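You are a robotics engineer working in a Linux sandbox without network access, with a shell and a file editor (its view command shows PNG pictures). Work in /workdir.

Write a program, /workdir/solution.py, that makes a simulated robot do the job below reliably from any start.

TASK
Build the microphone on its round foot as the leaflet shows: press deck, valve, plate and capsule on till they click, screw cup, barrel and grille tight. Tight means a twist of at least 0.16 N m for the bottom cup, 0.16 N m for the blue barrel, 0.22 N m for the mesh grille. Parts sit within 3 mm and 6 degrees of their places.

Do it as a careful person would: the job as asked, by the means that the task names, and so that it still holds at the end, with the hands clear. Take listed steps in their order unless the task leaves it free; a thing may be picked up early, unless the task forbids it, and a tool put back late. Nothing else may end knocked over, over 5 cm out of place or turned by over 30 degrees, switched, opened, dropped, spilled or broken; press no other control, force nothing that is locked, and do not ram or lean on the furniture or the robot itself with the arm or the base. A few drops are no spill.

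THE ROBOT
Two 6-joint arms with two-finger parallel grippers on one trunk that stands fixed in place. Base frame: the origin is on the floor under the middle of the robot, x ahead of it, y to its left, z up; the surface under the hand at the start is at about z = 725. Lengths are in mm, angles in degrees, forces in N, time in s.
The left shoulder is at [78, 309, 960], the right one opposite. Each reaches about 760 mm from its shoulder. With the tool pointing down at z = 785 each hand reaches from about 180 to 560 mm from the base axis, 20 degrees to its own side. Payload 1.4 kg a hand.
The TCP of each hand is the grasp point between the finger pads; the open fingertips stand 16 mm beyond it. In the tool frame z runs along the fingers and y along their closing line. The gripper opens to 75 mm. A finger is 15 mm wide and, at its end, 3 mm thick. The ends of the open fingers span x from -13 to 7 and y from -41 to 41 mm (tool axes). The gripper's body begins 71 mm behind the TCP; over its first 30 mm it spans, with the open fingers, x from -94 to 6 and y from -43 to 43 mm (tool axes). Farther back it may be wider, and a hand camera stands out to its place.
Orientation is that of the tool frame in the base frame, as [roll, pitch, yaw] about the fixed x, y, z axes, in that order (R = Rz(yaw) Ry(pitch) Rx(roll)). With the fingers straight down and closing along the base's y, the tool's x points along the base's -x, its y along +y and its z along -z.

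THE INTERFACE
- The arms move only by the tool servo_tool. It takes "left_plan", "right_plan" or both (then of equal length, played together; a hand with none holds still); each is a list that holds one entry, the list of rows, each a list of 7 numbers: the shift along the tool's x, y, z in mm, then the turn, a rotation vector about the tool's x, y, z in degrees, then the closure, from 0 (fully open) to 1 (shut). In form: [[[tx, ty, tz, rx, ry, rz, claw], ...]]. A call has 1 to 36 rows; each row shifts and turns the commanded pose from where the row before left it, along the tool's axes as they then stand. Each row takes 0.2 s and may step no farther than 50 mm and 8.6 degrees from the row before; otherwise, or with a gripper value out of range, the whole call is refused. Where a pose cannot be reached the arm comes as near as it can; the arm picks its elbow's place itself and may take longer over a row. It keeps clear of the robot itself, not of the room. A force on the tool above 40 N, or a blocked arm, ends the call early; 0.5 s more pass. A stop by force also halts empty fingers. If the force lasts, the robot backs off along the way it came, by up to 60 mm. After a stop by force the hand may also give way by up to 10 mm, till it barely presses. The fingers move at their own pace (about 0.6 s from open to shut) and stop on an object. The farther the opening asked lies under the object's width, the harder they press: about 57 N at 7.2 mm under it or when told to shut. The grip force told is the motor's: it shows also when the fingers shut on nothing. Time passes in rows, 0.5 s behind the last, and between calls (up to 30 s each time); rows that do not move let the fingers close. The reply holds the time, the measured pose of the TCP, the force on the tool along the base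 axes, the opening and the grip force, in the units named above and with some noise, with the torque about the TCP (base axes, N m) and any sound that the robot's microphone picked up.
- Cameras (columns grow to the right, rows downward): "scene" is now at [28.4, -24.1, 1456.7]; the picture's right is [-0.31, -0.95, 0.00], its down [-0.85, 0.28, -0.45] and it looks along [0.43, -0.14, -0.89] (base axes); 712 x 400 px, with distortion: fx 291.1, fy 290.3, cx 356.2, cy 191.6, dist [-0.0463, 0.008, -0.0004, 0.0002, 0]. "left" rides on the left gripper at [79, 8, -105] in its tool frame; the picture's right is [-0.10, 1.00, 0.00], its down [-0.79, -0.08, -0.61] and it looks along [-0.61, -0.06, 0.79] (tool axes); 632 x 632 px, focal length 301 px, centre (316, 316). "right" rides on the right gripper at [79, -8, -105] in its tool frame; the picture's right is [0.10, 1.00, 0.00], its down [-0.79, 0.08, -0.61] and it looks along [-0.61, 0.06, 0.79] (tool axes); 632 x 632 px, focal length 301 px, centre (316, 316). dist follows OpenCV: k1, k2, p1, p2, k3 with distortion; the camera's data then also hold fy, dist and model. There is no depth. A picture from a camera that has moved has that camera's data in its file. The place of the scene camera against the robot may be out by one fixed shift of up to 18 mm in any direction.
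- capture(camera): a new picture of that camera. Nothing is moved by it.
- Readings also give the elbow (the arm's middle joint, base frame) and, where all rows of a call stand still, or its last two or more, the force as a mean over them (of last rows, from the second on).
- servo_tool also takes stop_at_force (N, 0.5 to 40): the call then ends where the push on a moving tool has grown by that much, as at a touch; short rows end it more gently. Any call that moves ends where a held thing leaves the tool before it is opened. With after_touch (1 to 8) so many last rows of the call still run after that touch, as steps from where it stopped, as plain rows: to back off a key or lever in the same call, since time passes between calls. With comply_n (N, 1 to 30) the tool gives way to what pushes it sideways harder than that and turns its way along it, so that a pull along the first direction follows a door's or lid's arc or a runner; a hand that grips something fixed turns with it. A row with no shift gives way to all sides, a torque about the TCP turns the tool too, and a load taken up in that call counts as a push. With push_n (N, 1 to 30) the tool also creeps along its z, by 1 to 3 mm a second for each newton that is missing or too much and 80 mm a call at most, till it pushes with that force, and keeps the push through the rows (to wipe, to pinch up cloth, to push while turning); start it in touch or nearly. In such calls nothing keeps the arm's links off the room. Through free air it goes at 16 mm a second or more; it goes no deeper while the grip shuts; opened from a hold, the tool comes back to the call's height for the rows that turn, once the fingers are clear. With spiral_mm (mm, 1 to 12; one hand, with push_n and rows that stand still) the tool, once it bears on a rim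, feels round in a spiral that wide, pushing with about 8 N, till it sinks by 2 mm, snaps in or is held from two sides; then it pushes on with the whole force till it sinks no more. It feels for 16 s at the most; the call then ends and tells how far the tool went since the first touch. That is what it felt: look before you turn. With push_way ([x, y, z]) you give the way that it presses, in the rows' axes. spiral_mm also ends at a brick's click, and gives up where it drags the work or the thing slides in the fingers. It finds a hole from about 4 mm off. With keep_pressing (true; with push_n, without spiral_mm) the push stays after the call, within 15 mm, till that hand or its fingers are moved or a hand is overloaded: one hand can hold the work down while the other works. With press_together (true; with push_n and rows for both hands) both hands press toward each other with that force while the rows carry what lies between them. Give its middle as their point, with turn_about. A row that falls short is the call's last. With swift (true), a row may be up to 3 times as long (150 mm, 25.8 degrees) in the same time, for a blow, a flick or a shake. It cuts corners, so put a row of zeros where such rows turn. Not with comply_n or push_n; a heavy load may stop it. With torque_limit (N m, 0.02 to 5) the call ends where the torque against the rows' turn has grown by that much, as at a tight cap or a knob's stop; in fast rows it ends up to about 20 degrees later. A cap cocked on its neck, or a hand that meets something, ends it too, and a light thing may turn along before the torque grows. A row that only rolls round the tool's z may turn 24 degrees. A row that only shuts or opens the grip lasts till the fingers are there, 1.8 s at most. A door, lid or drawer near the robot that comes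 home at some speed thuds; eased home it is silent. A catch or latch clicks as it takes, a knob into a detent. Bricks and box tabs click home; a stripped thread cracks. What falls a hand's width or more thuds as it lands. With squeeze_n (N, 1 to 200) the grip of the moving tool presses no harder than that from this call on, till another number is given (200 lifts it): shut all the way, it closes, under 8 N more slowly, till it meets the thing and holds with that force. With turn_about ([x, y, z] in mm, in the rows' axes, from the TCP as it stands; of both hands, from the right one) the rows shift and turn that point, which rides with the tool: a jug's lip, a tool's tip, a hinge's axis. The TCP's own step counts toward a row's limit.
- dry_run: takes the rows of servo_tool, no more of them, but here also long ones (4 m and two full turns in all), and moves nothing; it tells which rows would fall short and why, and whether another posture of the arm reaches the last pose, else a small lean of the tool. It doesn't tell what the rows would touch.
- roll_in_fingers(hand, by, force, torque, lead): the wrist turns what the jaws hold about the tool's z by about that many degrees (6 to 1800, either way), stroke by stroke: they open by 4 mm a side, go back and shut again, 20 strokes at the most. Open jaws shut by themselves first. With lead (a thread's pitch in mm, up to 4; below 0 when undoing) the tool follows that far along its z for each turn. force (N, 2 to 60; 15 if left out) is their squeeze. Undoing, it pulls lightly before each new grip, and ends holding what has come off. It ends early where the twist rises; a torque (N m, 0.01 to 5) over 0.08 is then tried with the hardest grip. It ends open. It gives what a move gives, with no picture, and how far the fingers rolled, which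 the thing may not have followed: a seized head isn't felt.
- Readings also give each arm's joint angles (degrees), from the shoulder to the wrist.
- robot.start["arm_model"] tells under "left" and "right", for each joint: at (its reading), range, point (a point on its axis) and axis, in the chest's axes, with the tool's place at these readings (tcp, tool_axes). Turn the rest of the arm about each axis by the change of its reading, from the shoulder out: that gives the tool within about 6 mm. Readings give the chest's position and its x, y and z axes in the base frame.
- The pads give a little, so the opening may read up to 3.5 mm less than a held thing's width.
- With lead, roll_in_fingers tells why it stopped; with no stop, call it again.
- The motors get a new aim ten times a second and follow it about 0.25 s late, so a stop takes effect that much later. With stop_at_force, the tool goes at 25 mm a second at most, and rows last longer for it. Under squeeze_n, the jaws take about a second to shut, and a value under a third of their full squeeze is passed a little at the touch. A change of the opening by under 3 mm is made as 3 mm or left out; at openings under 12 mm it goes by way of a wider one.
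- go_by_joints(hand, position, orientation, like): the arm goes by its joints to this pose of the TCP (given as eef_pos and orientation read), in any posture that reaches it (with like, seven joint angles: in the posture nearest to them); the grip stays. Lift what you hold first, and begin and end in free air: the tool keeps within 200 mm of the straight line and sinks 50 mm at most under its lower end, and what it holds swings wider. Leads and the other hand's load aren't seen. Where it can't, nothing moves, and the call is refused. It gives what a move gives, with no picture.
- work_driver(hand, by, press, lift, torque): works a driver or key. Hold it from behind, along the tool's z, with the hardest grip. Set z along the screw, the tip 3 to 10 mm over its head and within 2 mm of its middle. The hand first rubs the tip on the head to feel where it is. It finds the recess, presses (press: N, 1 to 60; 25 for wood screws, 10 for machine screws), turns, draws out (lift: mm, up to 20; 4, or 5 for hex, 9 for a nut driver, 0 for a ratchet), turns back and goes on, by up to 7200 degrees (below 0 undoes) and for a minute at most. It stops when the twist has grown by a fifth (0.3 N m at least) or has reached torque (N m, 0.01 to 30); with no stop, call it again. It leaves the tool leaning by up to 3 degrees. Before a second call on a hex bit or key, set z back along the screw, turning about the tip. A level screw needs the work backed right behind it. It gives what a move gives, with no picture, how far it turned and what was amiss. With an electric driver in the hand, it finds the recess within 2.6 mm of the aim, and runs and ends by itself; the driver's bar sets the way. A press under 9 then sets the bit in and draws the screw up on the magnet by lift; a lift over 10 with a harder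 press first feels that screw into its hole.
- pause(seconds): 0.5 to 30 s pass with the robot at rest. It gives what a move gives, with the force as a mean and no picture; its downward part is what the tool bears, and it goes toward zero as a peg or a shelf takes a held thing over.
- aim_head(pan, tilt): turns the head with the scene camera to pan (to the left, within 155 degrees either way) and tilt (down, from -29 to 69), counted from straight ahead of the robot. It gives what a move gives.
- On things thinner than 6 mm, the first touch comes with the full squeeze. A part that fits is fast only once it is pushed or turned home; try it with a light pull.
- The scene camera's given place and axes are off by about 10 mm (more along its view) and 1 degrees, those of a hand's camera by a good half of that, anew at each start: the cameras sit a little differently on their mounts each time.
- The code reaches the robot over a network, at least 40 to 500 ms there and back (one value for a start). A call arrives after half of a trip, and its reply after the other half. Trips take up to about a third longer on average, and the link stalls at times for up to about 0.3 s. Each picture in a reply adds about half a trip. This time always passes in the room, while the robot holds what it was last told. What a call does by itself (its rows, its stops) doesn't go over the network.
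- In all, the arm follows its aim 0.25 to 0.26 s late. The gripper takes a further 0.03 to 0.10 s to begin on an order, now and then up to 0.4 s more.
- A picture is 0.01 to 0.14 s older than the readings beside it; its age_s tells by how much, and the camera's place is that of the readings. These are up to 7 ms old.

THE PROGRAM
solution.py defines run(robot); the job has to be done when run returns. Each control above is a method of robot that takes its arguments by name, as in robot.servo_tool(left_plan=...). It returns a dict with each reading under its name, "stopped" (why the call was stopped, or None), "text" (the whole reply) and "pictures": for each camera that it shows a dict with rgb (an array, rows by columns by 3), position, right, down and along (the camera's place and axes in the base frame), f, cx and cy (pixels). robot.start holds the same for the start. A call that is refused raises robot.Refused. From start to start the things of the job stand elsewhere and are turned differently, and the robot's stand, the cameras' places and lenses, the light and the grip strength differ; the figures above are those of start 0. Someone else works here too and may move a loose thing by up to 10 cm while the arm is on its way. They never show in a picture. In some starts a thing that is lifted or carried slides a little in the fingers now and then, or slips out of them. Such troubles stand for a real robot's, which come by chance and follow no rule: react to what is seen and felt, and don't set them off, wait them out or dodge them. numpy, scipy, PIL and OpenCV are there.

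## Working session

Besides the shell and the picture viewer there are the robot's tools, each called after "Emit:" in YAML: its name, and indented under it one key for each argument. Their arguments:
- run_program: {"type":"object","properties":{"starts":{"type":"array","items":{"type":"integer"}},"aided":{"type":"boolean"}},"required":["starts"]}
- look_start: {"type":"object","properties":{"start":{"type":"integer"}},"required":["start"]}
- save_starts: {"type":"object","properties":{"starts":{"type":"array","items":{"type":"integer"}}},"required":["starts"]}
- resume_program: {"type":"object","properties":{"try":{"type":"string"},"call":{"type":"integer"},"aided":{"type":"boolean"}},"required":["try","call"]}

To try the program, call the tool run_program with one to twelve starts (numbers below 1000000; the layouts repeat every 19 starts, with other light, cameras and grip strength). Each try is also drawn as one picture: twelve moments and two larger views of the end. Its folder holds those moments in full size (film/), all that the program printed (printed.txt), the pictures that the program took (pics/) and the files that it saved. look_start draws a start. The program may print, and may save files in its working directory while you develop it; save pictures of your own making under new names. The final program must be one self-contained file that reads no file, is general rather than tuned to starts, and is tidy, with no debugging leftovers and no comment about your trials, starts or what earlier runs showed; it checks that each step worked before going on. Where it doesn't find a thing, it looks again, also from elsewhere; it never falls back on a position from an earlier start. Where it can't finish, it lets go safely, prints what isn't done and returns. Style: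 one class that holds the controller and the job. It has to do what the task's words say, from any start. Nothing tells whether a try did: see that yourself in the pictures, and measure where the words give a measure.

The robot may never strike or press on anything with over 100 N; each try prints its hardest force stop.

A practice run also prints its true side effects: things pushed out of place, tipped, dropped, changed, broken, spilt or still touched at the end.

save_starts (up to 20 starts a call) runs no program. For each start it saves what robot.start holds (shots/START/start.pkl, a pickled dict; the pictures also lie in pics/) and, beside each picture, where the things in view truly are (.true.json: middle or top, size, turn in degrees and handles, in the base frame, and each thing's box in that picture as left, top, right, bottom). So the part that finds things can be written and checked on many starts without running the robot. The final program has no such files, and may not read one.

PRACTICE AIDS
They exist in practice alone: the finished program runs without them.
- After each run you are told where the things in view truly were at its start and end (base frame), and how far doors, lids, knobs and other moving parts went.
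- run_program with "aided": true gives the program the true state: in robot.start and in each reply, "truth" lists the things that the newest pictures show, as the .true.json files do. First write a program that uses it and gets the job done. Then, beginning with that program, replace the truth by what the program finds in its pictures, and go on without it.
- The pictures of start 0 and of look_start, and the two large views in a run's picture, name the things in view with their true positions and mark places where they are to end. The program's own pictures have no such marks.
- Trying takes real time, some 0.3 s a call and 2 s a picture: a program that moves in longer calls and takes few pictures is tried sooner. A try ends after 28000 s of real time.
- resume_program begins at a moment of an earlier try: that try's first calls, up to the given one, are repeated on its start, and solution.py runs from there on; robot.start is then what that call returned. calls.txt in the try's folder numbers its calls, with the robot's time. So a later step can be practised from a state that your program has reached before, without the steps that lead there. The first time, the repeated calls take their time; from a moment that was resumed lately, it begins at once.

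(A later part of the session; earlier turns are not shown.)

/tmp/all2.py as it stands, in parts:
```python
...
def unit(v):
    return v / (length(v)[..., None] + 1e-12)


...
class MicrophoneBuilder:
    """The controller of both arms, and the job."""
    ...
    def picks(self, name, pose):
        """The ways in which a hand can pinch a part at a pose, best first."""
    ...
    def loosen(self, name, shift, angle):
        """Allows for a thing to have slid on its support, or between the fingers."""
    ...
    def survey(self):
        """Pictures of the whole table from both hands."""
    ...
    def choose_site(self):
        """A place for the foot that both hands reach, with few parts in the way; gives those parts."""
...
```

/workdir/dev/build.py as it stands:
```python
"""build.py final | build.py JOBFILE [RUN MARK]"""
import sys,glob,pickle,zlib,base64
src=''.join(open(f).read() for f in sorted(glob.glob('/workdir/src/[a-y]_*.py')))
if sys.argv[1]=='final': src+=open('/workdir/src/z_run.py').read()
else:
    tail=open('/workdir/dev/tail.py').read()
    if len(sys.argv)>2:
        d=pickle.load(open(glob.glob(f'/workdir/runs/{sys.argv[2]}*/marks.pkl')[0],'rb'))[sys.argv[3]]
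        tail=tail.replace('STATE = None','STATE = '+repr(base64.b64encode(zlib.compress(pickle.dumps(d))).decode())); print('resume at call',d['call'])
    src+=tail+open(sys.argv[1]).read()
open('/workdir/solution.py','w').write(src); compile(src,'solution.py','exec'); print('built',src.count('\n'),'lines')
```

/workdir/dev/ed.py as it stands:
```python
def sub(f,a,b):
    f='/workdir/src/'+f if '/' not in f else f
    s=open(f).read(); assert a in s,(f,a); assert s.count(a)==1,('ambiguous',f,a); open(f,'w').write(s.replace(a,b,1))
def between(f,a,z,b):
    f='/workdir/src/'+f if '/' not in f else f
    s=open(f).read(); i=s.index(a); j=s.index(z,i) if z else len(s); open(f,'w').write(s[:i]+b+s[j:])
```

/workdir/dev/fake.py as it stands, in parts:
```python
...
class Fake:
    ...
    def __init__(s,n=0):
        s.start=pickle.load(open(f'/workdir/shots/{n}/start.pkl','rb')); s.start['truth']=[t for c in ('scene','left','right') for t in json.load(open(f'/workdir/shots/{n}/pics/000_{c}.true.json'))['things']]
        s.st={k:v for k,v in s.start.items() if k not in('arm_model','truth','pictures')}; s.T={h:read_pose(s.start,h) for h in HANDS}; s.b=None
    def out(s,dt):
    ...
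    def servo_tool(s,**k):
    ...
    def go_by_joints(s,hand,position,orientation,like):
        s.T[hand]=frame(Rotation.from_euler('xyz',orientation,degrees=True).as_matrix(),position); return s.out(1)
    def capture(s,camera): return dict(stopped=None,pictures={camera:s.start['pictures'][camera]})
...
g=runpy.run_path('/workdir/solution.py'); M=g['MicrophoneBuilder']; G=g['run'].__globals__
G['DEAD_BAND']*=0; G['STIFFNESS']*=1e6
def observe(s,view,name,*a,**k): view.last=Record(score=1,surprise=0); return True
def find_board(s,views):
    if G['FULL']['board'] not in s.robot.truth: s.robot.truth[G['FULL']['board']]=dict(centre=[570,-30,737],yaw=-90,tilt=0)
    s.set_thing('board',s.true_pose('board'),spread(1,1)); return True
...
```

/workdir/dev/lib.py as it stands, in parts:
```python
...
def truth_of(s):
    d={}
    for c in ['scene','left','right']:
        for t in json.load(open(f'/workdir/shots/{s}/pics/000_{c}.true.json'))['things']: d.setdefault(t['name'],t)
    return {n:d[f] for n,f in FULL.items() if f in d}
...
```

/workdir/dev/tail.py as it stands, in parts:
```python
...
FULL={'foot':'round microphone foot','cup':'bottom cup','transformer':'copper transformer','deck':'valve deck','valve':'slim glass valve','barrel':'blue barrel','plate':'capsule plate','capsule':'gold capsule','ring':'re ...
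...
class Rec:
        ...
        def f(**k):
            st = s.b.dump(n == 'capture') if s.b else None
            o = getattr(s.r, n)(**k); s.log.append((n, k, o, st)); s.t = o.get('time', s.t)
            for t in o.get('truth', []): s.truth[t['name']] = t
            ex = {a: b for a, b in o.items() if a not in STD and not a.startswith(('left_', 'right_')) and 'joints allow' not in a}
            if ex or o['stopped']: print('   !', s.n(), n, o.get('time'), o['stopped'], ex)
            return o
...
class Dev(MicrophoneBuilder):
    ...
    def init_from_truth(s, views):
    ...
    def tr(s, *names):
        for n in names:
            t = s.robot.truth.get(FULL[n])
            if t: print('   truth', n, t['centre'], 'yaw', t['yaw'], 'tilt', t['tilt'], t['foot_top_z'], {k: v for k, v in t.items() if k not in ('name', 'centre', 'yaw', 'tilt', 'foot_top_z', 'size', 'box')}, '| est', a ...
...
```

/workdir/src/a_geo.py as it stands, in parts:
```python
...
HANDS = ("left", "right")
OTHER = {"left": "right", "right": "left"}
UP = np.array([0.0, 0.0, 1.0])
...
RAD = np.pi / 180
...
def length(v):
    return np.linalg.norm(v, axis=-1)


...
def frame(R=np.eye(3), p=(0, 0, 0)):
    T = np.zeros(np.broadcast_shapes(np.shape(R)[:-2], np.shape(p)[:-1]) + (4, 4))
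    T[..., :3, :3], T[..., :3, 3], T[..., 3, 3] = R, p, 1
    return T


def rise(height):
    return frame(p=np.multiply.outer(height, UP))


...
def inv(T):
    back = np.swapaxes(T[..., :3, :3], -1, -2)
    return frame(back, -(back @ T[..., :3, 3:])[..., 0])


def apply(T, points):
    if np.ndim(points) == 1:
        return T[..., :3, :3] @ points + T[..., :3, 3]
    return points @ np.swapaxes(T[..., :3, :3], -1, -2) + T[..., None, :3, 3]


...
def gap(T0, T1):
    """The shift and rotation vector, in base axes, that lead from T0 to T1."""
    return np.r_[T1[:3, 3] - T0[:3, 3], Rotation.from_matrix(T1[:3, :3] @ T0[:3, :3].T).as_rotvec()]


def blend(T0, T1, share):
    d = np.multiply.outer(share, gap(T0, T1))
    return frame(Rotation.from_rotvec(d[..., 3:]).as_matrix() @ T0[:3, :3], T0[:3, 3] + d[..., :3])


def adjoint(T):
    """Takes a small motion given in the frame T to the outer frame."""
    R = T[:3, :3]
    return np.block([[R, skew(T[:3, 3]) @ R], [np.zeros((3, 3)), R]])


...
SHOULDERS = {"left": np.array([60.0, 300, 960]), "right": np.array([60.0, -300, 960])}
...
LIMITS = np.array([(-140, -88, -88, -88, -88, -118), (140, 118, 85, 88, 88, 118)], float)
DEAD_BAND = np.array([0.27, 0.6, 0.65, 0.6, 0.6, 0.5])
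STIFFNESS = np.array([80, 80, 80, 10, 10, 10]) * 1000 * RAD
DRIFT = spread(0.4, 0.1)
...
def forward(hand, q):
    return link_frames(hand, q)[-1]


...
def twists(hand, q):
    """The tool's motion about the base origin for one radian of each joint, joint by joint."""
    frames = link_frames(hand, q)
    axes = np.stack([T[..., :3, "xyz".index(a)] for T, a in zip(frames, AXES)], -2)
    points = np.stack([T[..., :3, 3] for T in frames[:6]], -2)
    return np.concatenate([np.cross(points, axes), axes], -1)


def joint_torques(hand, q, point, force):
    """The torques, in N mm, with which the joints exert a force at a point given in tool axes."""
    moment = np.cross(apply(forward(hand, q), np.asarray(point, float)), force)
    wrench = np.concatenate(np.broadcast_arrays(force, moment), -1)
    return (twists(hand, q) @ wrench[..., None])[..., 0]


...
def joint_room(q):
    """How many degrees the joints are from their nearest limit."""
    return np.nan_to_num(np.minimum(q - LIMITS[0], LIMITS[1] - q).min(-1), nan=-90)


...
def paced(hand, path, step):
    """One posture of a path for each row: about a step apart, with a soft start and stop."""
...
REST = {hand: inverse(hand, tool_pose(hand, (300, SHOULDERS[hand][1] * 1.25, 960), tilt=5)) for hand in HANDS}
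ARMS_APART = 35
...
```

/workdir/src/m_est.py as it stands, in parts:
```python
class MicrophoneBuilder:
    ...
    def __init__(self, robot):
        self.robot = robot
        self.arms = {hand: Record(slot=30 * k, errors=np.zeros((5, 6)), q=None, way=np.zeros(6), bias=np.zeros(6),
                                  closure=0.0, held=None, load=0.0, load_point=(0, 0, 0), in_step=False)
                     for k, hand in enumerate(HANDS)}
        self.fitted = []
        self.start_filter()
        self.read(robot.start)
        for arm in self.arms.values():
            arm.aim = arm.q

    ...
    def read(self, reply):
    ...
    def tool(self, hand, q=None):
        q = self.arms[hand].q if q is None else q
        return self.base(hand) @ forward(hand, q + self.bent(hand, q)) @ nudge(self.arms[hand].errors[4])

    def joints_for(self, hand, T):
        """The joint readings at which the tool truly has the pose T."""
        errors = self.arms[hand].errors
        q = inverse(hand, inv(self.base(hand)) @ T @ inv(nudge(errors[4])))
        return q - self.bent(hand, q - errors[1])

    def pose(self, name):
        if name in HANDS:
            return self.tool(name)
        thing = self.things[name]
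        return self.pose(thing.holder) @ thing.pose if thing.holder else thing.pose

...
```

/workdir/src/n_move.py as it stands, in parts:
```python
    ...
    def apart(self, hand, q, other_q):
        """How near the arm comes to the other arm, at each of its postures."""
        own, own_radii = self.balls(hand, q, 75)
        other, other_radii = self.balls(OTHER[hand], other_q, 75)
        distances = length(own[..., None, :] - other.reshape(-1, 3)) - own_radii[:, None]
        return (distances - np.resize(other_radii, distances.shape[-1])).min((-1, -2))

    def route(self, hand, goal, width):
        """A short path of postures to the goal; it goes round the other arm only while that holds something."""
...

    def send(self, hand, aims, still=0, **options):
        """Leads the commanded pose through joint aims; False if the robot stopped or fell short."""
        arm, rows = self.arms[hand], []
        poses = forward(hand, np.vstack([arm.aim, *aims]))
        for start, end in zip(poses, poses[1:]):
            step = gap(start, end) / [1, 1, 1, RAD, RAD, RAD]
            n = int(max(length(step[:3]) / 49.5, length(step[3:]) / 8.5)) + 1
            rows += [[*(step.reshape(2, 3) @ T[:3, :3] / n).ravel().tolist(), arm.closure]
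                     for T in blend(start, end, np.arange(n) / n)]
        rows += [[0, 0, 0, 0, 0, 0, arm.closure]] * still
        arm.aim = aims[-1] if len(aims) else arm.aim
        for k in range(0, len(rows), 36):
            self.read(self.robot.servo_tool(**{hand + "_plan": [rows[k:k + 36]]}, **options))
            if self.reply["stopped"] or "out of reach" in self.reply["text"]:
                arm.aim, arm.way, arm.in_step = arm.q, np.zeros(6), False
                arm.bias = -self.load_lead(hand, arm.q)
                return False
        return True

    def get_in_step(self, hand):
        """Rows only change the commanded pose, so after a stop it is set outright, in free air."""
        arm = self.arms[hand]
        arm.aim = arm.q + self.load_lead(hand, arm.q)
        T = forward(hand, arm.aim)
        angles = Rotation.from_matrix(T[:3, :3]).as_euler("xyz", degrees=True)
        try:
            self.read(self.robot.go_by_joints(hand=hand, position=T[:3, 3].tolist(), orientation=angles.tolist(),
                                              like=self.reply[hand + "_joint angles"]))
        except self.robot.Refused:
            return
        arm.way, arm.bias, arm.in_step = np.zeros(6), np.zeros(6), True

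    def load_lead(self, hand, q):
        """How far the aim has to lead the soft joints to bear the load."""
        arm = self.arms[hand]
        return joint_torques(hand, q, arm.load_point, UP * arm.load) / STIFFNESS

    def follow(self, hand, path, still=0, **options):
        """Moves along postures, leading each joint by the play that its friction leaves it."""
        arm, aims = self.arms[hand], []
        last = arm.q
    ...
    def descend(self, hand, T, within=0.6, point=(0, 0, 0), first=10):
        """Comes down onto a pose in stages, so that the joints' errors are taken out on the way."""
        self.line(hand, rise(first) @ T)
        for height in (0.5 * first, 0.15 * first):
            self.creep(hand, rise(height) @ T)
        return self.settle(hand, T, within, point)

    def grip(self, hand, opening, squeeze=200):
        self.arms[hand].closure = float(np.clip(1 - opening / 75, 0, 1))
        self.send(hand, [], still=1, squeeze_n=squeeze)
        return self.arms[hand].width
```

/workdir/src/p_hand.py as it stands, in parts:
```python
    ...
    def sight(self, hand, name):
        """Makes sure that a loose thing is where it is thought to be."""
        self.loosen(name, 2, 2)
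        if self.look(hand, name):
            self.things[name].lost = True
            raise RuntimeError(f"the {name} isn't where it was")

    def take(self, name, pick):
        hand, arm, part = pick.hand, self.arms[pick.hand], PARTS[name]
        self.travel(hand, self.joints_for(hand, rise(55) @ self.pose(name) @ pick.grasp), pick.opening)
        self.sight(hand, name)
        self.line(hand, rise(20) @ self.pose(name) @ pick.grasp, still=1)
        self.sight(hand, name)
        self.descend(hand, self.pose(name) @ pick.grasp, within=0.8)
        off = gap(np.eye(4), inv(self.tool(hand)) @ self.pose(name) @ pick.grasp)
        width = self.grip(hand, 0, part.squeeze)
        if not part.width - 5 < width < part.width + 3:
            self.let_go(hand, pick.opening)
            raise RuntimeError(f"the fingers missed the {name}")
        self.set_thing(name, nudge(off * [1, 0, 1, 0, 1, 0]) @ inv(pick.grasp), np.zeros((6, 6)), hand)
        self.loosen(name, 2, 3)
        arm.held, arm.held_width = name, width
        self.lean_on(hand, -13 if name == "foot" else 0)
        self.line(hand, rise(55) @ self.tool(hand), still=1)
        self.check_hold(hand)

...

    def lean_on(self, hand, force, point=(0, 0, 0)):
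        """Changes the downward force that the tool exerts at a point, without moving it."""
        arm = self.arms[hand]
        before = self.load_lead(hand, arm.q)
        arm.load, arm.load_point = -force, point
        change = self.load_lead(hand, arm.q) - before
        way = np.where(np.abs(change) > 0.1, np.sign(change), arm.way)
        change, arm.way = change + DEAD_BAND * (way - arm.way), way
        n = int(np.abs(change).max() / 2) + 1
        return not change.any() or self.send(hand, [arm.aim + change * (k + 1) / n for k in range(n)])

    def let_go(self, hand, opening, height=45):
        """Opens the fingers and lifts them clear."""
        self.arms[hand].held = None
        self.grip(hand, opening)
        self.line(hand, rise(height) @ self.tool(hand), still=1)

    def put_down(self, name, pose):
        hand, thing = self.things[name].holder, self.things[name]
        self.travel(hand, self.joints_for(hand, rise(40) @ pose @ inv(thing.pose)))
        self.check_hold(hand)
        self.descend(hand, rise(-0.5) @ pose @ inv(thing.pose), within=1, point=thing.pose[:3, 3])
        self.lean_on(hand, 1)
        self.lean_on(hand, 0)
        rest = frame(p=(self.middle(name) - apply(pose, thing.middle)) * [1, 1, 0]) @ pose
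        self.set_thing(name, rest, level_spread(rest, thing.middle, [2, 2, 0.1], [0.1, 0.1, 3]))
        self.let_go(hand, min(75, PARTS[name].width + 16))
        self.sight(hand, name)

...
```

```bash
cd /workdir; cat > /tmp/e.py <<'E'
exec(open('/workdir/dev/ed.py').read())
sub('a_geo.py','DEAD_BAND = np.array([0.27, 0.6, 0.65, 0.6, 0.6, 0.5])\n','FRICTION = np.array([0.36, 0.88, 0.78, 0.5, 0.52, 0.5])\nJERKINESS = np.array([0.9, 1.2, 1.8, 0, 0, 0])\n')
sub('m_est.py','way=np.zeros(6), bias=np.zeros(6),\n                                  closure','way=np.zeros(6),\n                                  closure')
between('n_move.py','    def send(','    def grip(','''    def send(self, hand, aims, still=0, **options):
        """Leads the commanded pose through joint aims; False if the robot stopped or fell short."""
        arm, rows = self.arms[hand], []
        poses = forward(hand, np.vstack([arm.aim, *aims]))
        for start, end in zip(poses, poses[1:]):
            step = gap(start, end) / [1, 1, 1, RAD, RAD, RAD]
            n = int(max(length(step[:3]) / 49.5, length(step[3:]) / 8.5)) + 1
            rows += [[*(step.reshape(2, 3) @ T[:3, :3] / n).ravel().tolist(), arm.closure]
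                     for T in blend(start, end, np.arange(n) / n)]
        rows += [[0, 0, 0, 0, 0, 0, arm.closure]] * still
        arm.aim = aims[-1] if len(aims) else arm.aim
        for k in range(0, len(rows), 36):
            self.read(self.robot.servo_tool(**{hand + "_plan": [rows[k:k + 36]]}, **options))
            if self.reply["stopped"] or "out of reach" in self.reply["text"]:
                arm.aim, arm.way, arm.in_step = arm.q, np.zeros(6), False
                return False
        return True

    def get_in_step(self, hand):
        """Rows only change the commanded pose, so after a stop it is set outright, in free air."""
        arm = self.arms[hand]
        aim = arm.q + self.lead(hand, arm.q, np.zeros(6))
        T = forward(hand, aim)
        angles = Rotation.from_matrix(T[:3, :3]).as_euler("xyz", degrees=True)
        try:
            self.read(self.robot.go_by_joints(hand=hand, position=T[:3, 3].tolist(), orientation=angles.tolist(),
                                              like=self.reply[hand + "_joint angles"]))
        except self.robot.Refused:
            return
        arm.aim, arm.way, arm.in_step = aim, np.zeros(6), True

    def lead(self, hand, q, way):
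        """How far the aim has to lead the soft joints to bear the load and to keep them sliding a way."""
        arm = self.arms[hand]
        bearing = joint_torques(hand, q, arm.load_point, UP * arm.load) / STIFFNESS
        friction = FRICTION + 0.13 * bearing * np.sign(arm.load * bearing) * np.sign(arm.load)
        return bearing + friction * way + np.eye(6)[1] * (0.013 * max(q[1], 0) * way[1] - 0.28)

    def follow(self, hand, path, still=0, smoothly=True, **options):
        """Moves along postures; smoothly keeps what the aims stand off their usual lead at the start."""
        arm, aims, last = self.arms[hand], [], self.arms[hand].q
        bias = (arm.aim - arm.q - self.lead(hand, arm.q, arm.way)).clip(-0.4, 0.4) * smoothly
        for q in path:
            moves = np.abs(q - last) > 0.1
            way = np.where(moves, np.sign(q - last), arm.way)
            arm.way, last, bias = way, np.where(moves, q, last), bias * np.where(moves, 0.5, 1)
            aims.append(q + bias + self.lead(hand, q, way))
        return self.send(hand, aims, still, **options)

    def travel(self, hand, goal, opening=None):
        """Goes to a posture through free air, with the other arm out of the way."""
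        arm, other = self.arms[hand], OTHER[hand]
        if not arm.in_step:
            self.get_in_step(hand)
        path = self.route(hand, goal, max(arm.width, opening or 0))
        if not self.arms[other].held and self.apart(hand, path[::2], self.arms[other].q).min() < ARMS_APART:
            self.follow(other, paced(other, self.route(other, REST[other], self.arms[other].width), 45))
        if opening is not None:
            arm.closure = 1 - opening / 75
        return self.follow(hand, paced(hand, path, 45), still=2, smoothly=False)

    def line(self, hand, T, step=20, still=2, **options):
        """Moves the tool straight to a pose, in rows of about a step."""
        start = self.tool(hand)
        n = int(max(length(gap(start, T)[:3]) / 5, length(gap(start, T)[3:]) / RAD / 2)) + 2
        path = self.joints_for(hand, blend(start, T, np.linspace(0, 1, n)))
        path = path[np.minimum.accumulate(joint_room(path)) > 1]
        return len(path) > 1 and self.follow(hand, paced(hand, path, step), still, **options)

    def step_joints(self, hand, steps, rows=1):
        """Turns some joints a little; the others stay stuck in their friction."""
        arm = self.arms[hand]
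        way = np.where(steps != 0, np.sign(steps), arm.way)
        slack, arm.way = 0.9 * (self.lead(hand, arm.q, way) - self.lead(hand, arm.q, arm.way)), way
        return self.send(hand, [arm.aim + slack + steps * (k + 1) / rows for k in range(rows)], still=2)

    def corrections(self, hand, T, point, dipping):
        """The joint steps toward a pose, sparing the jerky joints, and how far off the point is without them.

        When dipping, the shoulder's step is still to come, and what it will make good isn't counted."""
        here = self.tool(hand)
        about = adjoint(frame(p=-apply(here, point)))
        weights = np.r_[1, 1, 1 if dipping else 0.7, 1.1 / RAD, 1.1 / RAD, 0.8 / RAD]
        slopes = weights[:, None] * (about @ twists(hand, self.arms[hand].q).T * RAD)
        miss = weights * np.r_[apply(T - here, point), gap(here, T)[3:]]
        options = []
        for used in np.ndindex(2, 2, 2):
            used = np.r_[used, 1, 1, 1] + np.eye(6)[1] * dipping > 0
            steps = np.linalg.lstsq(slopes * used, miss, rcond=1e-3)[0] * used
            options.append((length(miss - slopes @ steps) ** 2 + JERKINESS ** 2 @ used, steps))
        steps = min(options, key=lambda option: option[0])[1]
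        left = miss - slopes[:, 1] * steps[1] * dipping
        return steps, max(length(left[:3]), length(left[3:]) / 2.5)

    def settle(self, hand, T, within, point=np.zeros(3), tries=4, dipping=False):
        """Brings a point of the tool to where it would be at the pose; gives the steps that are left."""
        for k in range(tries + 1):
            steps, miss = self.corrections(hand, T, point, dipping)
            if k == tries or miss < within * (1 + k / 8):
                return steps
            steps[1] *= not dipping
            self.step_joints(hand, 0.9 * steps.clip(-3, 3) * (np.abs(steps) > [0.1, 0.1, 0.1, 0.07, 0.1, 0.5]))

    def dip(self, hand, T, point, beyond):
        """Lines up from just above a pose, then comes down on it by the shoulder alone, which keeps the line."""
        step = self.settle(hand, T, 0.45, point, 8, dipping=True)[1]
        reach = length((T[:3, 3] - SHOULDERS[hand])[:2])
        return self.step_joints(hand, np.eye(6)[1] * max(step + beyond / reach / RAD, 0.1), rows=3)

''')
sub('n_move.py','0.13 * bearing * np.sign(arm.load * bearing) * np.sign(arm.load)','0.13 * np.abs(bearing) * (arm.load > 0)')
between('p_hand.py','    def lean_on(','    def let_go(','''    def lean_on(self, hand, force, point=(0, 0, 0)):
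        """Changes the downward force that the tool exerts at a point."""
        arm = self.arms[hand]
        before, unloaded = self.lead(hand, arm.q, arm.way), self.lead(hand, arm.q, 0 * arm.way)
        arm.load, arm.load_point = -force, point
        change = self.lead(hand, arm.q, 0 * arm.way) - unloaded
        arm.way = np.where(np.abs(change) > 0.2, np.sign(change), arm.way)
        change = self.lead(hand, arm.q, arm.way) - before
        n = int(np.abs(change).max() / 2) + 1
        return not change.any() or self.send(hand, [arm.aim + change * (k + 1) / n for k in range(n)])

''')
sub('p_hand.py','''        self.line(hand, rise(20) @ self.pose(name) @ pick.grasp, still=1)
        self.sight(hand, name)
        self.descend(hand, self.pose(name) @ pick.grasp, within=0.8)
''','''        self.line(hand, rise(20) @ self.pose(name) @ pick.grasp)
        self.sight(hand, name)
        self.line(hand, rise(0.5) @ self.pose(name) @ pick.grasp, step=12)
        self.settle(hand, self.pose(name) @ pick.grasp, 1.0)
''')
sub('p_hand.py','self.line(hand, rise(55) @ self.tool(hand), still=1)','self.line(hand, rise(55) @ self.tool(hand))')
sub('p_hand.py','self.line(hand, rise(height) @ self.tool(hand), still=1)','self.line(hand, rise(height) @ self.tool(hand))')
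sub('p_hand.py','''        self.descend(hand, rise(-0.5) @ pose @ inv(thing.pose), within=1, point=thing.pose[:3, 3])
        self.lean_on(hand, 1)
''','''        self.line(hand, rise(8) @ pose @ inv(thing.pose), still=1)
        self.line(hand, rise(-3) @ pose @ inv(thing.pose), step=5)
        self.lean_on(hand, 1)
''')
E
python /tmp/e.py; cat > /tmp/t1.py <<'E'
exec(open('/workdir/dev/lib.py').read())
for s in range(19):
    T=truth_of(s); f=np.array(T['foot']['centre']) if 'foot' in T else None
    if f is None: print(s,'-'); continue
    near=sorted((round(length(np.array(t['centre'][:2])-f[:2])),n,tuple(np.round(np.array(t['centre'][:2])-f[:2]).astype(int).tolist())) for n,t in T.items() if n not in('foot','board'))[:3]
    print(s,f,[round(length((f-SHOULDERS[h])[:2])) for h in HANDS],T['board']['centre'][:2] if 'board' in T else '',near)
E
python /tmp/t1.py
```

```text
0 [587.  15. 761.] [599, 614] [520.0, -30.0] [(130, 'deck', (-115, 60)), (144, 'valve', (-54, 134)), (191, 'transformer', (-12, 191))]
1 [576. -99. 761.] [652, 554]  [(115, 'capsule', (-37, 109)), (198, 'deck', (-15, 197)), (206, 'ring', (10, -206))]
2 [635.  57. 761.] [624, 677] [570.0, 20.0] [(126, 'transformer', (-114, 54)), (169, 'deck', (-83, 147)), (169, 'plate', (-168, 21))]
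3 [552.  -1. 761.] [577, 576]  [(146, 'valve', (-121, 82)), (169, 'deck', (-36, 165)), (196, 'plate', (-193, -33))]
4 [575.   8. 761.] [592, 600] [520.0, -30.0] [(127, 'transformer', (-11, 127)), (164, 'valve', (-95, 134)), (169, 'capsule', (-45, -163))]
5 [587.  -7. 761.] [610, 603] [520.0, -30.0] [(134, 'cup', (-20, 133)), (173, 'transformer', (-155, 76)), (202, 'valve', (-29, 200))]
6 [635.  31. 761.] [635, 663] [570.0, 20.0] [(165, 'cup', (-106, 126)), (166, 'transformer', (-11, 166)), (181, 'valve', (-151, 100))]
7 [537. -26. 761.] [578, 550] [520.0, -30.0] [(134, 'deck', (40, 128)), (153, 'capsule', (-153, -6)), (158, 'valve', (-113, 111))]
8 [490. -30. 761.] [542, 508] [520.0, -30.0] [(126, 'valve', (14, 125)), (135, 'capsule', (-17, -134)), (174, 'cup', (-80, 155))]
9 [574. -22. 761.] [607, 584] [520.0, -30.0] [(161, 'valve', (-113, 114)), (169, 'capsule', (-116, -123)), (183, 'deck', (-44, 178))]
10 [566. -77. 761.] [631, 553]  [(118, 'capsule', (-118, 9)), (135, 'transformer', (13, 134)), (189, 'plate', (-186, 33))]
11 [569. -86. 761.] [639, 552]  [(184, 'ring', (-11, -184)), (197, 'plate', (-190, -52)), (198, 'valve', (-104, 168))]
12 [611.   7. 761.] [624, 631] [570.0, -30.0] [(125, 'transformer', (17, 124)), (164, 'valve', (-156, 51)), (192, 'cup', (-151, 118))]
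13 [579.  31. 761.] [585, 616] [516.0, -24.0] [(144, 'valve', (-14, 143)), (150, 'deck', (-96, 115)), (154, 'plate', (-132, -79))]
14 [526. -74. 761.] [598, 518] [520.0, -30.0] [(143, 'capsule', (-129, 61)), (153, 'valve', (14, 152)), (184, 'plate', (-184, -7))]
15 [530. -46. 761.] [584, 534]  [(130, 'valve', (28, 127)), (134, 'deck', (-58, 121)), (149, 'capsule', (-149, 6))]
16 [558. -59. 761.] [614, 553] [570.0, -30.0] [(140, 'capsule', (-130, 51)), (140, 'valve', (17, 139)), (171, 'plate', (-169, -25))]
17 [572.  -3. 761.] [595, 592] [520.0, -30.0] [(138, 'deck', (-60, 124)), (196, 'valve', (-173, 92)), (206, 'cup', (-162, 128))]
18 [ 581. -109.  761.] [662, 555] [570.0, -80.0] [(127, 'valve', (-66, 109)), (173, 'ring', (-12, -173)), (180, 'deck', (-27, 178))]
```

```bash
cd /workdir; cat > /tmp/j_lift.py <<'E'
def st(b,h,tag):
    a=b.arms[h]; T=forward(h,a.q); g=gap(T,forward(h,b.lastaim)); print('  ',tag,b.robot.n(),b.robot.t,T[:3,3],'lead %.0f %.0f'%(length(g[:3]),length(g[3:])/RAD),b.lastaim-a.q,a.force,b.reply['stopped'] or '')
def job(b):
    views = b.survey(); b.find_board(views); b.init_from_truth(views); b.choose_site()
    name='foot'; pick=b.picks(name,b.pose(name))[0]; hand=pick.hand; arm=b.arms[hand]
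    def grab():
        b.travel(hand, b.joints_for(hand, rise(55) @ b.pose(name) @ pick.grasp), pick.opening); b.loosen(name,10,2); b.sight(hand,name)
        b.line(hand, rise(20) @ b.pose(name) @ pick.grasp); b.sight(hand,name)
        b.line(hand, rise(.5) @ b.pose(name) @ pick.grasp, step=12); b.settle(hand,b.pose(name) @ pick.grasp,1.); b.grip(hand,0)
    send0=Dev.send
    def send(s,hand,aims,*a,**k):
        if len(aims): s.lastaim=aims[-1]
        return send0(s,hand,aims,*a,**k)
    Dev.send=send
    grab(); print(hand,'slant',pick.slant,arm.q); x=b.robot.truth[FULL['foot']]['centre'][0]
    if x<600:
        for label,d in (('J4-',[0,0,0,-1,0,0]),('J5',[0,0,0,0,1,0]),('J2J3',[0,-.6,-.35,0,0,0])):
            if label!='J2J3': b.lean_on(hand,6)
            for k in range(16):
                ok=b.send(hand,[arm.aim+np.array(d)],still=1); st(b,hand,label)
                if not ok or length(forward(hand,arm.q)[:3,3]-(b.pose(name)@pick.grasp)[:3,3])>45: break
            arm.load=0; b.send(hand,[arm.q],still=2); b.grip(hand,45); b.line(hand,rise(50)@b.tool(hand)); grab()
    else:
        T=b.tool(hand); u=unit((SHOULDERS[hand]-T[:3,3])*[1,1,0]); b.lean_on(hand,-7); st(b,hand,'half'); arm.load=13
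        pts=[(5,2),(15,8),(28,20),(42,34),(58,46),(76,54),(96,58),(116,60),(130,60),(136,60)]
        b.follow(hand,[b.joints_for(hand,frame(p=u*a+UP*z)@T) for a,z in pts],still=2); st(b,hand,'carried'); b.robot.capture(camera=hand); b.tr('foot')
E
python - <<'E'
exec(open('/workdir/dev/ed.py').read())
between('/workdir/dev/tail.py','    def settle(s','    def grip(','''    def settle(s, hand, T, within, point=np.zeros(3), tries=4, dipping=False):
        n = s.robot.n(); m0 = s.corrections(hand, T, point, dipping)[1]; r = MicrophoneBuilder.settle(s, hand, T, within, point, tries, dipping)
        print(f'   settle {hand[0]} {s.robot.n() - n} calls miss {m0:.2f} -> {s.corrections(hand, T, point, dipping)[1]:.2f}', apply(T - s.tool(hand), point), 't', s.robot.t); return r
''')
sub('/workdir/dev/fake.py',"G['DEAD_BAND']*=0; G['STIFFNESS']*=1e6","M.lead=lambda s,h,q,w: np.zeros(6)")
E
python dev/build.py /tmp/j_lift.py; python dev/fake.py 6 | tail; python dev/fake.py 0 | tail -3
```

```text
built 1429 lines
  File "/workdir/solution.py", line 866, in send
    self.read(self.robot.servo_tool(**{hand + "_plan": [rows[k:k + 36]]}, **options))
              ~~~~~~~~~~~~~~~~~~~~~^^^^^^^^^^^^^^^^^^^^^^^^^^^^^^^^^^^^^^^^^^^^^^^^^
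  File "/workdir/solution.py", line 1314, in f
    o = getattr(s.r, n)(**k); s.log.append((n, k, o, st)); s.t = o.get('time', s.t)
  File "/workdir/dev/fake.py", line 22, in servo_tool
    s.st[h+'_gripper_width']=max(75*(1-r[6]),PARTS[s.name].width if r[6]==1 else 0)
                                             ~~~~~^^^^^^^^
KeyError: <function Fake.__getattr__.<locals>.<lambda> at 0x7f05b9b46340>
sim time 31.6 cpu 2.214801788330078
                                             ~~~~~^^^^^^^^
KeyError: <function Fake.__getattr__.<locals>.<lambda> at 0x7f1eb3bd6340>
sim time 31.6 cpu 1.6560184955596924
```

```bash
cd /workdir; sed -i "s/s.b=None$/s.b=None; s.name='foot'/" dev/fake.py; python dev/fake.py 6 | tail -5; python dev/fake.py 0 | tail -3
```

```text
left slant 37.5 [-25.92  73.67 -50.87  29.97   4.81  -6.3 ]
   half 25 32.5 [633.26  31.56 776.98] lead 0 0 [ 0.  0. -0.  0. -0.  0.] [-0.6 -0.2  0.3] 
   carried 26 35.6 [510.1   89.24 836.98] lead 0 0 [ 0. -0. -0.  0. -0. -0.] [-0.6 -0.2  0.3] 
   truth foot [635.0, 31.0, 761.0] yaw 162.0 tilt 0 [737.0, 786.0] {} | est [635.  31. 761.] tilt 0.0
sim time 35.6 cpu 1.8781147003173828
   settle l 0 calls miss 0.35 -> 0.35 [-0.  -0.  -0.5] t 100.8
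   grip l (0,) 25.2 0.0 t 101.7
sim time 101.7 cpu 1.6705477237701416
```

Emit:
run_program:
  starts: [0,6,17,12]
  aided: true

```text
start 0: the program ran to its end; ended at 144 s after 110 calls; force stops 0; side effects: pb mic foot is still touched; picture: runs/014_start0/film.png
truly, at the start (base frame, mm): round microphone foot middle [587.0, 15.0, 761.0], turned 109.0 degrees; copper transformer middle [575.0, 206.0, 748.0], turned -156.0 degrees; green circuit card middle [411.0, 198.0, 767.0], turned -90.0 degrees; red trim ring middle [491.0, -331.0, 741.0], turned -9.0 degrees; yellow windscreen middle [317.0, -329.0, 752.0], turned 78.0 degrees; bottom cup middle [456.0, 195.0, 751.0], turned -91.0 degrees; valve deck middle [472.0, 75.0, 752.0], turned -8.0 degrees; slim glass valve middle [533.0, 149.0, 746.0], turned 127.0 degrees; blue barrel middle [306.0, 177.0, 748.0], turned 4.0 degrees; capsule plate middle [478.0, -167.0, 748.0], turned -105.0 degrees; gold capsule middle [323.0, -13.0, 733.0], turned 161.0 degrees; mesh grille middle [379.0, -227.0, 761.0], turned 10.0 degrees; teal t-shirt middle [503.0, 465.0, 760.0], its own corners (two of the hem, then the upper outer ends) [[423.0, 471.0, 727.0], [502.0, 491.0, 726.0], [521.0, 367.0, 726.0], [443.0, 538.0, 728.0]], the middle of its top edge [596.0, 413.0, 727.0], 18% lying open; microphone parts board middle [520.0, -30.0, 737.0], turned -90.0 degrees; red synth plug middle [400.0, -426.0, 744.0], turned 0.0 degrees; red synth plug middle [437.0, -426.0, 744.0], turned 0.0 degrees
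truly, at the end (base frame, mm): round microphone foot middle [583.0, 16.0, 761.0], turned 109.0 degrees; copper transformer middle [575.0, 206.0, 748.0], turned -156.0 degrees; green circuit card middle [411.0, 198.0, 767.0], turned -90.0 degrees; red trim ring middle [491.0, -331.0, 741.0], turned -9.0 degrees; yellow windscreen middle [317.0, -329.0, 752.0], turned 78.0 degrees; bottom cup middle [456.0, 195.0, 751.0], turned -91.0 degrees; valve deck middle [472.0, 75.0, 752.0], turned -8.0 degrees; slim glass valve middle [533.0, 149.0, 746.0], turned 127.0 degrees; blue barrel middle [306.0, 177.0, 748.0], turned 4.0 degrees; capsule plate middle [478.0, -167.0, 748.0], turned -105.0 degrees; gold capsule middle [323.0, -13.0, 733.0], turned 161.0 degrees; mesh grille middle [379.0, -228.0, 761.0], turned 10.0 degrees; microphone parts board middle [520.0, -30.0, 737.0], turned -90.0 degrees; microphone leaflet middle [798.0, 80.0, 858.0], turned -90.0 degrees; red synth plug middle [400.0, -426.0, 744.0], turned 0.0 degrees; red synth plug middle [437.0, -426.0, 744.0], turned 0.0 degrees
] lead 66 11 [0.13 3.76 1.64 4.32 4.34 0.47] [ 1.1 -1.6  5.5] 
   J5 66 88.8 [586.9   9.3 779.2] lead 67 11 [0.36 3.61 1.87 4.19 4.34 0.76] [ 1.  -2.1  5.8] 
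   J5 67 89.8 [587.    9.6 779.1] lead 67 11 [0.43 3.65 1.74 4.31 4.93 0.9 ] [-1.3 -0.9  6. ] 
   J5 68 90.9 [587.1   9.8 779. ] lead 68 12 [0.51 3.68 1.62 4.45 5.58 0.96] [-0.7 -0.3  6.3] 
   J5 69 91.9 [587.1  10.4 779. ] lead 68 12 [0.62 3.74 1.46 4.54 5.95 1.13] [-4.3  0.5  6.1] 
   J5 70 92.9 [587.2  10.6 778.9] lead 69 12 [0.74 3.6  1.72 4.32 6.39 1.25] [-3.4 -1.2  5.7] 
   J5 71 93.9 [587.5  10.7 778.8] lead 69 12 [1.   3.59 1.6  4.57 6.31 1.46] [-0.7 -3.   6.3] 
   J5 72 95.1 [587.7  10.9 778.6] lead 70 12 [1.25 3.49 1.66 4.61 6.25 1.68] [-5.  -1.6  6. ] 
   J5 73 96.1 [587.7  11.2 778.6] lead 71 13 [1.31 3.44 1.75 4.51 6.92 1.74] [-5.2 -1.5  4.9] 
   J5 74 97.1 [587.9  11.3 778.6] lead 72 13 [1.5  3.41 1.71 4.64 7.15 1.82] [-1.6 -3.4  4.8] 
   grip l (45,) 45.5 0.2 t 99.6
   look 80 l left 0.88/1/0.0 foot 0.65/2/3.9
   look 82 l left 0.86/1/0.0 foot 0.60/0/0.7
   settle l 4 calls miss 4.49 -> 0.43 [-0.16 -0.25 -0.46] t 115.8
   grip l (0,) 25.5 56.9 t 117.5
   J2J3 89 118.5 [586.1   7.1 783.4] lead 29 3 [-0.24 -1.86 -1.13 -0.09 -0.1  -0.34] [ 1.1  0.3 -1.2] 
   J2J3 90 119.6 [586.5   6.9 784.1] lead 37 4 [-0.25 -2.54 -1.16 -0.34 -0.09 -0.34] [ 2.8 -1.4 -1.9] 
   J2J3 91 120.6 [586.3   6.6 784.8] lead 45 5 [-0.19 -3.09 -1.45 -0.46 -0.17 -0.38] [ 3.8 -1.8 -3.4] 
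   J2J3 92 121.6 [586.2   7.4 785.2] lead 54 6 [-0.28 -3.48 -2.11 -0.34 -0.08 -0.37] [-0.8  1.3 -6.7] 
   J2J3 93 122.7 [585.8   6.7 785.7] lead 63 7 [-0.17 -3.95 -2.65 -0.2  -0.19 -0.37] [ 2.1 -0.4 -6.6] 
   J2J3 94 123.7 [585.7   7.1 786.1] lead 71 8 [-0.22 -4.51 -2.93 -0.39 -0.11 -0.33] [ 1.7 -1.  -7.4] 
   J2J3 95 124.7 [585.7   7.  786.5] lead 80 9 [-0.19 -5.22 -2.94 -0.75 -0.21 -0.29] [-0.2  0.2 -8.9] 
   ! 96 servo_tool 126.3 stopped in row 2 (left hand): the arm was blocked; the commanded pose is now the measured one {'stopped in row 2 (left hand)': 'the arm was blocked; the commanded pose is now the measured one'}
   J2J3 96 126.3 [582.5   8.7 782.1] lead 94 11 [-0.21 -6.25 -3.02 -1.68 -0.09 -0.29] [ 3.6 -2.1  0.1] stopped in row 2 (left hand): the arm was blocked; the commanded pose is now the measured one
   grip l (45,) 45.5 0.1 t 128.5
   look 102 l left 0.86/1/0.0 foot 0.65/1/3.8
   look 104 l left 0.83/1/0.0 foot 0.59/1/1.3
   settle l 4 calls miss 1.70 -> 2.62 [ 1.89 -1.15  1.99] t 142.9
   grip l (0,) 25.5 57.4 t 144.4

start 6: the program ran to its end; ended at 53 s after 29 calls; force stops 0; side effects: pb mic foot is still touched; picture: runs/014_start6/film.png
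truly, at the start (base frame, mm): round microphone foot middle [635.0, 31.0, 761.0], turned 162.0 degrees; copper transformer middle [624.0, 197.0, 748.0], turned -38.0 degrees; green circuit card middle [461.0, 248.0, 767.0], turned -90.0 degrees; red trim ring middle [575.0, -234.0, 741.0], turned 82.0 degrees; yellow windscreen middle [367.0, -281.0, 752.0], turned -137.0 degrees; bottom cup middle [529.0, 157.0, 751.0], turned 90.0 degrees; valve deck middle [539.0, 244.0, 752.0], turned -49.0 degrees; slim glass valve middle [484.0, 131.0, 746.0], turned 28.0 degrees; blue barrel middle [361.0, 313.0, 748.0], turned -78.0 degrees; capsule plate middle [409.0, 8.0, 743.0], turned 164.0 degrees; gold capsule middle [490.0, -123.0, 745.0], turned -127.0 degrees; mesh grille middle [452.0, -240.0, 761.0], turned -23.0 degrees; microphone parts board middle [570.0, 20.0, 737.0], turned -90.0 degrees; red synth plug middle [450.0, -376.0, 744.0], turned 0.0 degrees; red synth plug middle [487.0, -376.0, 744.0], turned 0.0 degrees; blue synth plug middle [524.0, -376.0, 744.0], turned 0.0 degrees
truly, at the end (base frame, mm): round microphone foot middle [485.0, 99.0, 791.0], turned 162.0 degrees; copper transformer middle [624.0, 197.0, 748.0], turned -38.0 degrees; green circuit card middle [461.0, 248.0, 767.0], turned -90.0 degrees; red trim ring middle [575.0, -234.0, 741.0], turned 82.0 degrees; yellow windscreen middle [367.0, -281.0, 752.0], turned -137.0 degrees; bottom cup middle [529.0, 157.0, 751.0], turned 90.0 degrees; valve deck middle [539.0, 244.0, 752.0], turned -49.0 degrees; slim glass valve middle [484.0, 131.0, 746.0], turned 28.0 degrees; blue barrel middle [361.0, 313.0, 748.0], turned -78.0 degrees; capsule plate middle [409.0, 8.0, 743.0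], turned 164.0 degrees; gold capsule middle [490.0, -123.0, 745.0], turned -127.0 degrees; mesh grille middle [452.0, -240.0, 761.0], turned -23.0 degrees; microphone parts board middle [570.0, 20.0, 737.0], turned -90.0 degrees; red synth plug middle [450.0, -376.0, 744.0], turned 0.0 degrees; red synth plug middle [487.0, -376.0, 744.0], turned 0.0 degrees; microphone leaflet middle [846.0, 16.0, 858.0], turned -89.0 degrees
board [ -1.94 -13.11   0.  ]
   look 21 l left 0.76/6/0.0 foot 0.61/7/2.8
   look 23 l left 0.75/4/0.0 foot 0.62/4/0.6
   settle l 1 calls miss 5.67 -> 0.65 [ 0.48 -0.36 -0.37] t 45.0
   grip l (0,) 25.6 50.3 t 46.7
left slant 37.5 [-26.25  68.25 -40.75  20.74   1.63  -4.97]
   ! 27 servo_tool 48.6 stopped in row 3 (left hand): the arm was blocked; the commanded pose is now the measured one {'stopped in row 3 (left hand)': 'the arm was blocked; the commanded pose is now the measured one'}
   half 27 48.6 [632.3  19.9 788.9] lead 111 16 [-0.36 -5.51 -2.58 -7.61  0.49  0.36] [ 2.8 -1.8 -0.1] stopped in row 3 (left hand): the arm was blocked; the commanded pose is now the measured one
   ! 28 servo_tool 52.9 stopped in row 15 (left hand): the arm was blocked; the commanded pose is now the measured one {'stopped in row 15 (left hand)': 'the arm was blocked; the commanded pose is now the measured one'}
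   carried 28 52.9 [503.2  82.5 838.7] lead 142 24 [  0.5   -7.46  -3.34 -13.01  -0.03   0.42] [  0.6   0.3 -10.2] stopped in row 15 (left hand): the arm was blocked; the commanded pose is now the measured one
   truth foot [485.0, 99.0, 791.0] yaw 162.0 tilt 5 [760.0, 822.0] {} | est [633.98  18.88 762.8 ] tilt 0.9

start 17: the program ran to its end; ended at 140 s after 110 calls; force stops 0; side effects: pb mic foot is still touched; picture: runs/014_start17/film.png
truly, at the start (base frame, mm): round microphone foot middle [572.0, -3.0, 761.0], turned -144.0 degrees; copper transformer middle [534.0, 199.0, 748.0], turned 33.0 degrees; green circuit card middle [411.0, 198.0, 767.0], turned -90.0 degrees; red trim ring middle [570.0, -237.0, 741.0], turned -83.0 degrees; yellow windscreen middle [347.0, -331.0, 759.0], turned -23.0 degrees; bottom cup middle [410.0, 125.0, 751.0], turned -90.0 degrees; valve deck middle [512.0, 121.0, 752.0], turned 89.0 degrees; slim glass valve middle [399.0, 89.0, 746.0], turned 95.0 degrees; blue barrel middle [381.0, 282.0, 760.0], turned 70.0 degrees; capsule plate middle [325.0, 27.0, 736.0], turned -132.0 degrees; gold capsule middle [447.0, -178.0, 745.0], turned 26.0 degrees; mesh grille middle [323.0, -235.0, 748.0], turned -43.0 degrees; red synth plug middle [400.0, -426.0, 744.0], turned 0.0 degrees; red synth plug middle [437.0, -426.0, 744.0], turned 0.0 degrees; microphone parts board middle [520.0, -30.0, 737.0], turned -90.0 degrees; blue synth plug middle [474.0, -426.0, 744.0], turned 0.0 degrees
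truly, at the end (base frame, mm): round microphone foot middle [564.0, -7.0, 761.0], turned -144.0 degrees; copper transformer middle [534.0, 199.0, 748.0], turned 33.0 degrees; green circuit card middle [411.0, 198.0, 767.0], turned -90.0 degrees; yellow windscreen middle [347.0, -331.0, 759.0], turned -23.0 degrees; bottom cup middle [410.0, 125.0, 751.0], turned -90.0 degrees; valve deck middle [512.0, 121.0, 752.0], turned 89.0 degrees; slim glass valve middle [399.0, 90.0, 746.0], turned 95.0 degrees; blue barrel middle [381.0, 282.0, 760.0], turned 70.0 degrees; capsule plate middle [325.0, 27.0, 736.0], turned -132.0 degrees; gold capsule middle [447.0, -178.0, 745.0], turned 26.0 degrees; mesh grille middle [323.0, -235.0, 748.0], turned -43.0 degrees; microphone parts board middle [520.0, -30.0, 737.0], turned -90.0 degrees; microphone leaflet middle [794.0, 23.0, 858.0], turned -92.0 degrees; teal t-shirt middle [503.0, 465.0, 760.0], its own corners (two of the hem, then the upper outer ends) [[423.0, 471.0, 727.0], [502.0, 491.0, 726.0], [521.0, 367.0, 726.0], [443.0, 538.0, 728.0]], the middle of its top edge [596.0, 413.0, 727.0], 18% lying open; green synth plug middle [548.0, -426.0, 744.0], turned 0.0 degrees; blue synth plug middle [511.0, -426.0, 744.0], turned 0.0 degrees
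 4.96 0.39] [3.5 1.6 6.6] 
   J5 70 91.3 [571.6  12.8 778. ] lead 69 12 [0.62 3.77 1.2  5.41 5.68 0.36] [ 2.7 -0.2  7.3] 
   J5 71 92.3 [571.3  12.9 777.7] lead 70 12 [0.74 3.78 1.09 5.5  6.17 0.38] [-0.4 -2.9  5.9] 
   J5 72 93.3 [571.4  13.1 777.6] lead 70 13 [0.92 3.78 1.   5.68 6.48 0.36] [ 2.4 -2.2  5.9] 
   J5 73 94.4 [571.2  13.4 777.4] lead 71 13 [1.11 3.72 1.03 5.69 6.69 0.35] [ 0.6 -2.4  6.1] 
   J5 74 95.4 [571.2  13.6 777.4] lead 72 13 [1.15 3.78 0.87 5.89 7.47 0.38] [ 1.4 -2.8  6.1] 
   J5 75 96.5 [571.5  14.1 777.6] lead 74 14 [1.13 3.63 1.22 5.69 8.42 0.45] [ 3.7 -0.9  8.2] 
   J5 76 97.5 [571.4  14.1 777.5] lead 75 14 [1.19 3.63 1.19 5.71 9.19 0.5 ] [ 2.6 -1.8  7. ] 
   grip r (45,) 45.1 0.1 t 100.0
   look 81 r right 0.81/1/0.0 foot 0.62/2/3.8
   look 83 r right 0.82/0/0.0 foot 0.60/1/0.4
   settle r 4 calls miss 3.00 -> 1.10 [-0.91 -0.53  0.43] t 113.8
   grip r (0,) 25.5 56.5 t 114.8
   J2J3 90 115.8 [571.6   9.6 782.7] lead 25 2 [ 0.24 -2.12 -0.64  0.78 -0.13  0.33] [ 2.8  1.1 -2.8] 
   J2J3 91 116.9 [571.8   9.7 783.2] lead 33 3 [ 0.24 -2.64 -1.07  0.88 -0.13  0.33] [ 4.4  2.  -4.1] 
   J2J3 92 118.0 [572.4   9.6 784. ] lead 41 4 [ 0.28 -3.31 -1.09  0.62 -0.15  0.37] [ 8.   4.5 -5.6] 
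   J2J3 93 119.0 [572.2   9.5 784.4] lead 50 5 [ 0.25 -3.81 -1.55  0.63 -0.04  0.34] [ 3.2  0.3 -6.8] 
   J2J3 94 120.0 [572.1   9.3 784.5] lead 59 6 [ 0.26 -4.34 -2.01  0.68 -0.04  0.35] [ 2.4  1.9 -8.8] 
   J2J3 95 121.1 [572.1   9.2 785.2] lead 67 7 [ 0.24 -4.87 -2.35  0.59  0.07  0.33] [ 6.9  3.3 -7.5] 
   J2J3 96 122.1 [571.6   8.9 785.4] lead 76 8 [ 0.27 -5.37 -2.8   0.49 -0.05  0.36] [  1.3   0.9 -10.5] 
   J2J3 97 123.4 [570.    7.7 786.1] lead 85 9 [ 0.26 -5.94 -2.82 -0.47  0.07  0.35] [  3.9   1.8 -10.5] 
   J2J3 98 124.4 [568.    6.5 786.2] lead 95 11 [ 0.26 -6.44 -3.09 -1.24  0.02  0.44] [  5.6   2.3 -11.5] 
   ! 99 servo_tool 126.0 stopped in row 2 (right hand): the arm was blocked; the commanded pose is now the measured one {'stopped in row 2 (right hand)': 'the arm was blocked; the commanded pose is now the measured one'}
   J2J3 99 126.0 [563.7   4.1 781.9] lead 109 13 [ 0.28 -7.2  -3.7  -2.03 -0.12  0.39] [ 2.1  1.8 -0.1] stopped in row 2 (right hand): the arm was blocked; the commanded pose is now the measured one
   grip r (45,) 45.5 0.1 t 128.6
   look 105 r right 0.84/2/0.0 foot 0.47/10/7.4
   look 107 r right 0.82/0/0.0 foot 0.52/3/1.5
   settle r 1 calls miss 1.62 -> 0.36 [-0.12  0.18 -0.41] t 139.3
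   grip r (0,) 25.5 56.6 t 140.3

start 12: the program ran to its end; ended at 52 s after 31 calls; force stops 0; side effects: pb mic foot is still touched; picture: runs/014_start12/film.png
truly, at the start (base frame, mm): round microphone foot middle [611.0, 7.0, 761.0], turned 70.0 degrees; copper transformer middle [628.0, 131.0, 748.0], turned -49.0 degrees; green circuit card middle [461.0, 198.0, 767.0], turned -90.0 degrees; red trim ring middle [607.0, -290.0, 741.0], turned -108.0 degrees; yellow windscreen middle [460.0, -335.0, 764.0], turned -90.0 degrees; bottom cup middle [460.0, 125.0, 751.0], turned -90.0 degrees; valve deck middle [550.0, 208.0, 752.0], turned -114.0 degrees; slim glass valve middle [455.0, 58.0, 761.0], turned -90.0 degrees; blue barrel middle [364.0, 221.0, 748.0], turned 105.0 degrees; capsule plate middle [485.0, -164.0, 748.0], turned -178.0 degrees; gold capsule middle [414.0, 31.0, 740.0], turned -93.0 degrees; mesh grille middle [331.0, -186.0, 749.0], turned -108.0 degrees; red synth plug middle [450.0, -426.0, 744.0], turned 0.0 degrees; microphone parts board middle [570.0, -30.0, 737.0], turned -90.0 degrees; red synth plug middle [487.0, -426.0, 744.0], turned 0.0 degrees; blue synth plug middle [524.0, -426.0, 744.0], turned 0.0 degrees
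truly, at the end (base frame, mm): round microphone foot middle [497.0, -57.0, 826.0], turned 70.0 degrees; copper transformer middle [628.0, 131.0, 748.0], turned -49.0 degrees; green circuit card middle [461.0, 198.0, 767.0], turned -90.0 degrees; red trim ring middle [607.0, -290.0, 741.0], turned -108.0 degrees; yellow windscreen middle [460.0, -335.0, 764.0], turned -90.0 degrees; bottom cup middle [460.0, 125.0, 751.0], turned -90.0 degrees; valve deck middle [550.0, 208.0, 752.0], turned -114.0 degrees; slim glass valve middle [455.0, 58.0, 761.0], turned -90.0 degrees; blue barrel middle [364.0, 221.0, 748.0], turned 105.0 degrees; capsule plate middle [485.0, -164.0, 748.0], turned -178.0 degrees; gold capsule middle [414.0, 31.0, 740.0], turned -93.0 degrees; mesh grille middle [331.0, -186.0, 749.0], turned -108.0 degrees; microphone parts board middle [570.0, -30.0, 737.0], turned -90.0 degrees; teal t-shirt middle [553.0, 465.0, 760.0], its own corners (two of the hem, then the upper outer ends) [[473.0, 471.0, 727.0], [552.0, 491.0, 726.0], [571.0, 367.0, 726.0], [493.0, 538.0, 728.0]], the middle of its top edge [646.0, 413.0, 727.0], 18% lying open; microphone leaflet middle [840.0, -25.0, 858.0], turned -92.0 degrees; blue synth plug middle [524.0, -426.0, 744.0], turned 0.0 degrees
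board [ 2.6  -9.09  0.  ]
   look 21 r right 0.84/5/0.0 foot 0.59/7/6.3
   look 23 r right 0.86/4/0.0 foot 0.61/3/1.9
   settle r 3 calls miss 3.27 -> 0.97 [ 0.36 -0.35 -1.19] t 45.8
   grip r (0,) 25.6 60.4 t 47.0
right slant 37.5 [ 29.01  73.65 -50.42  29.77  -0.74  -0.47]
   half 29 48.5 [616.3   4.9 778.9] lead 100 14 [-0.29 -5.51 -2.33 -5.76  0.22  0.37] [ 6.8  3.3 -8.9] 
   carried 30 51.6 [501.2 -59.1 841.5] lead 108 18 [-0.24 -6.71 -1.75 -9.5   0.19 -0.34] [  5.2   2.6 -13.2] 
   truth foot [497.0, -57.0, 826.0] yaw 70.0 tilt 1 [800.0, 852.0] {} | est [614.23  -8.34 762.62] tilt 1.0
```

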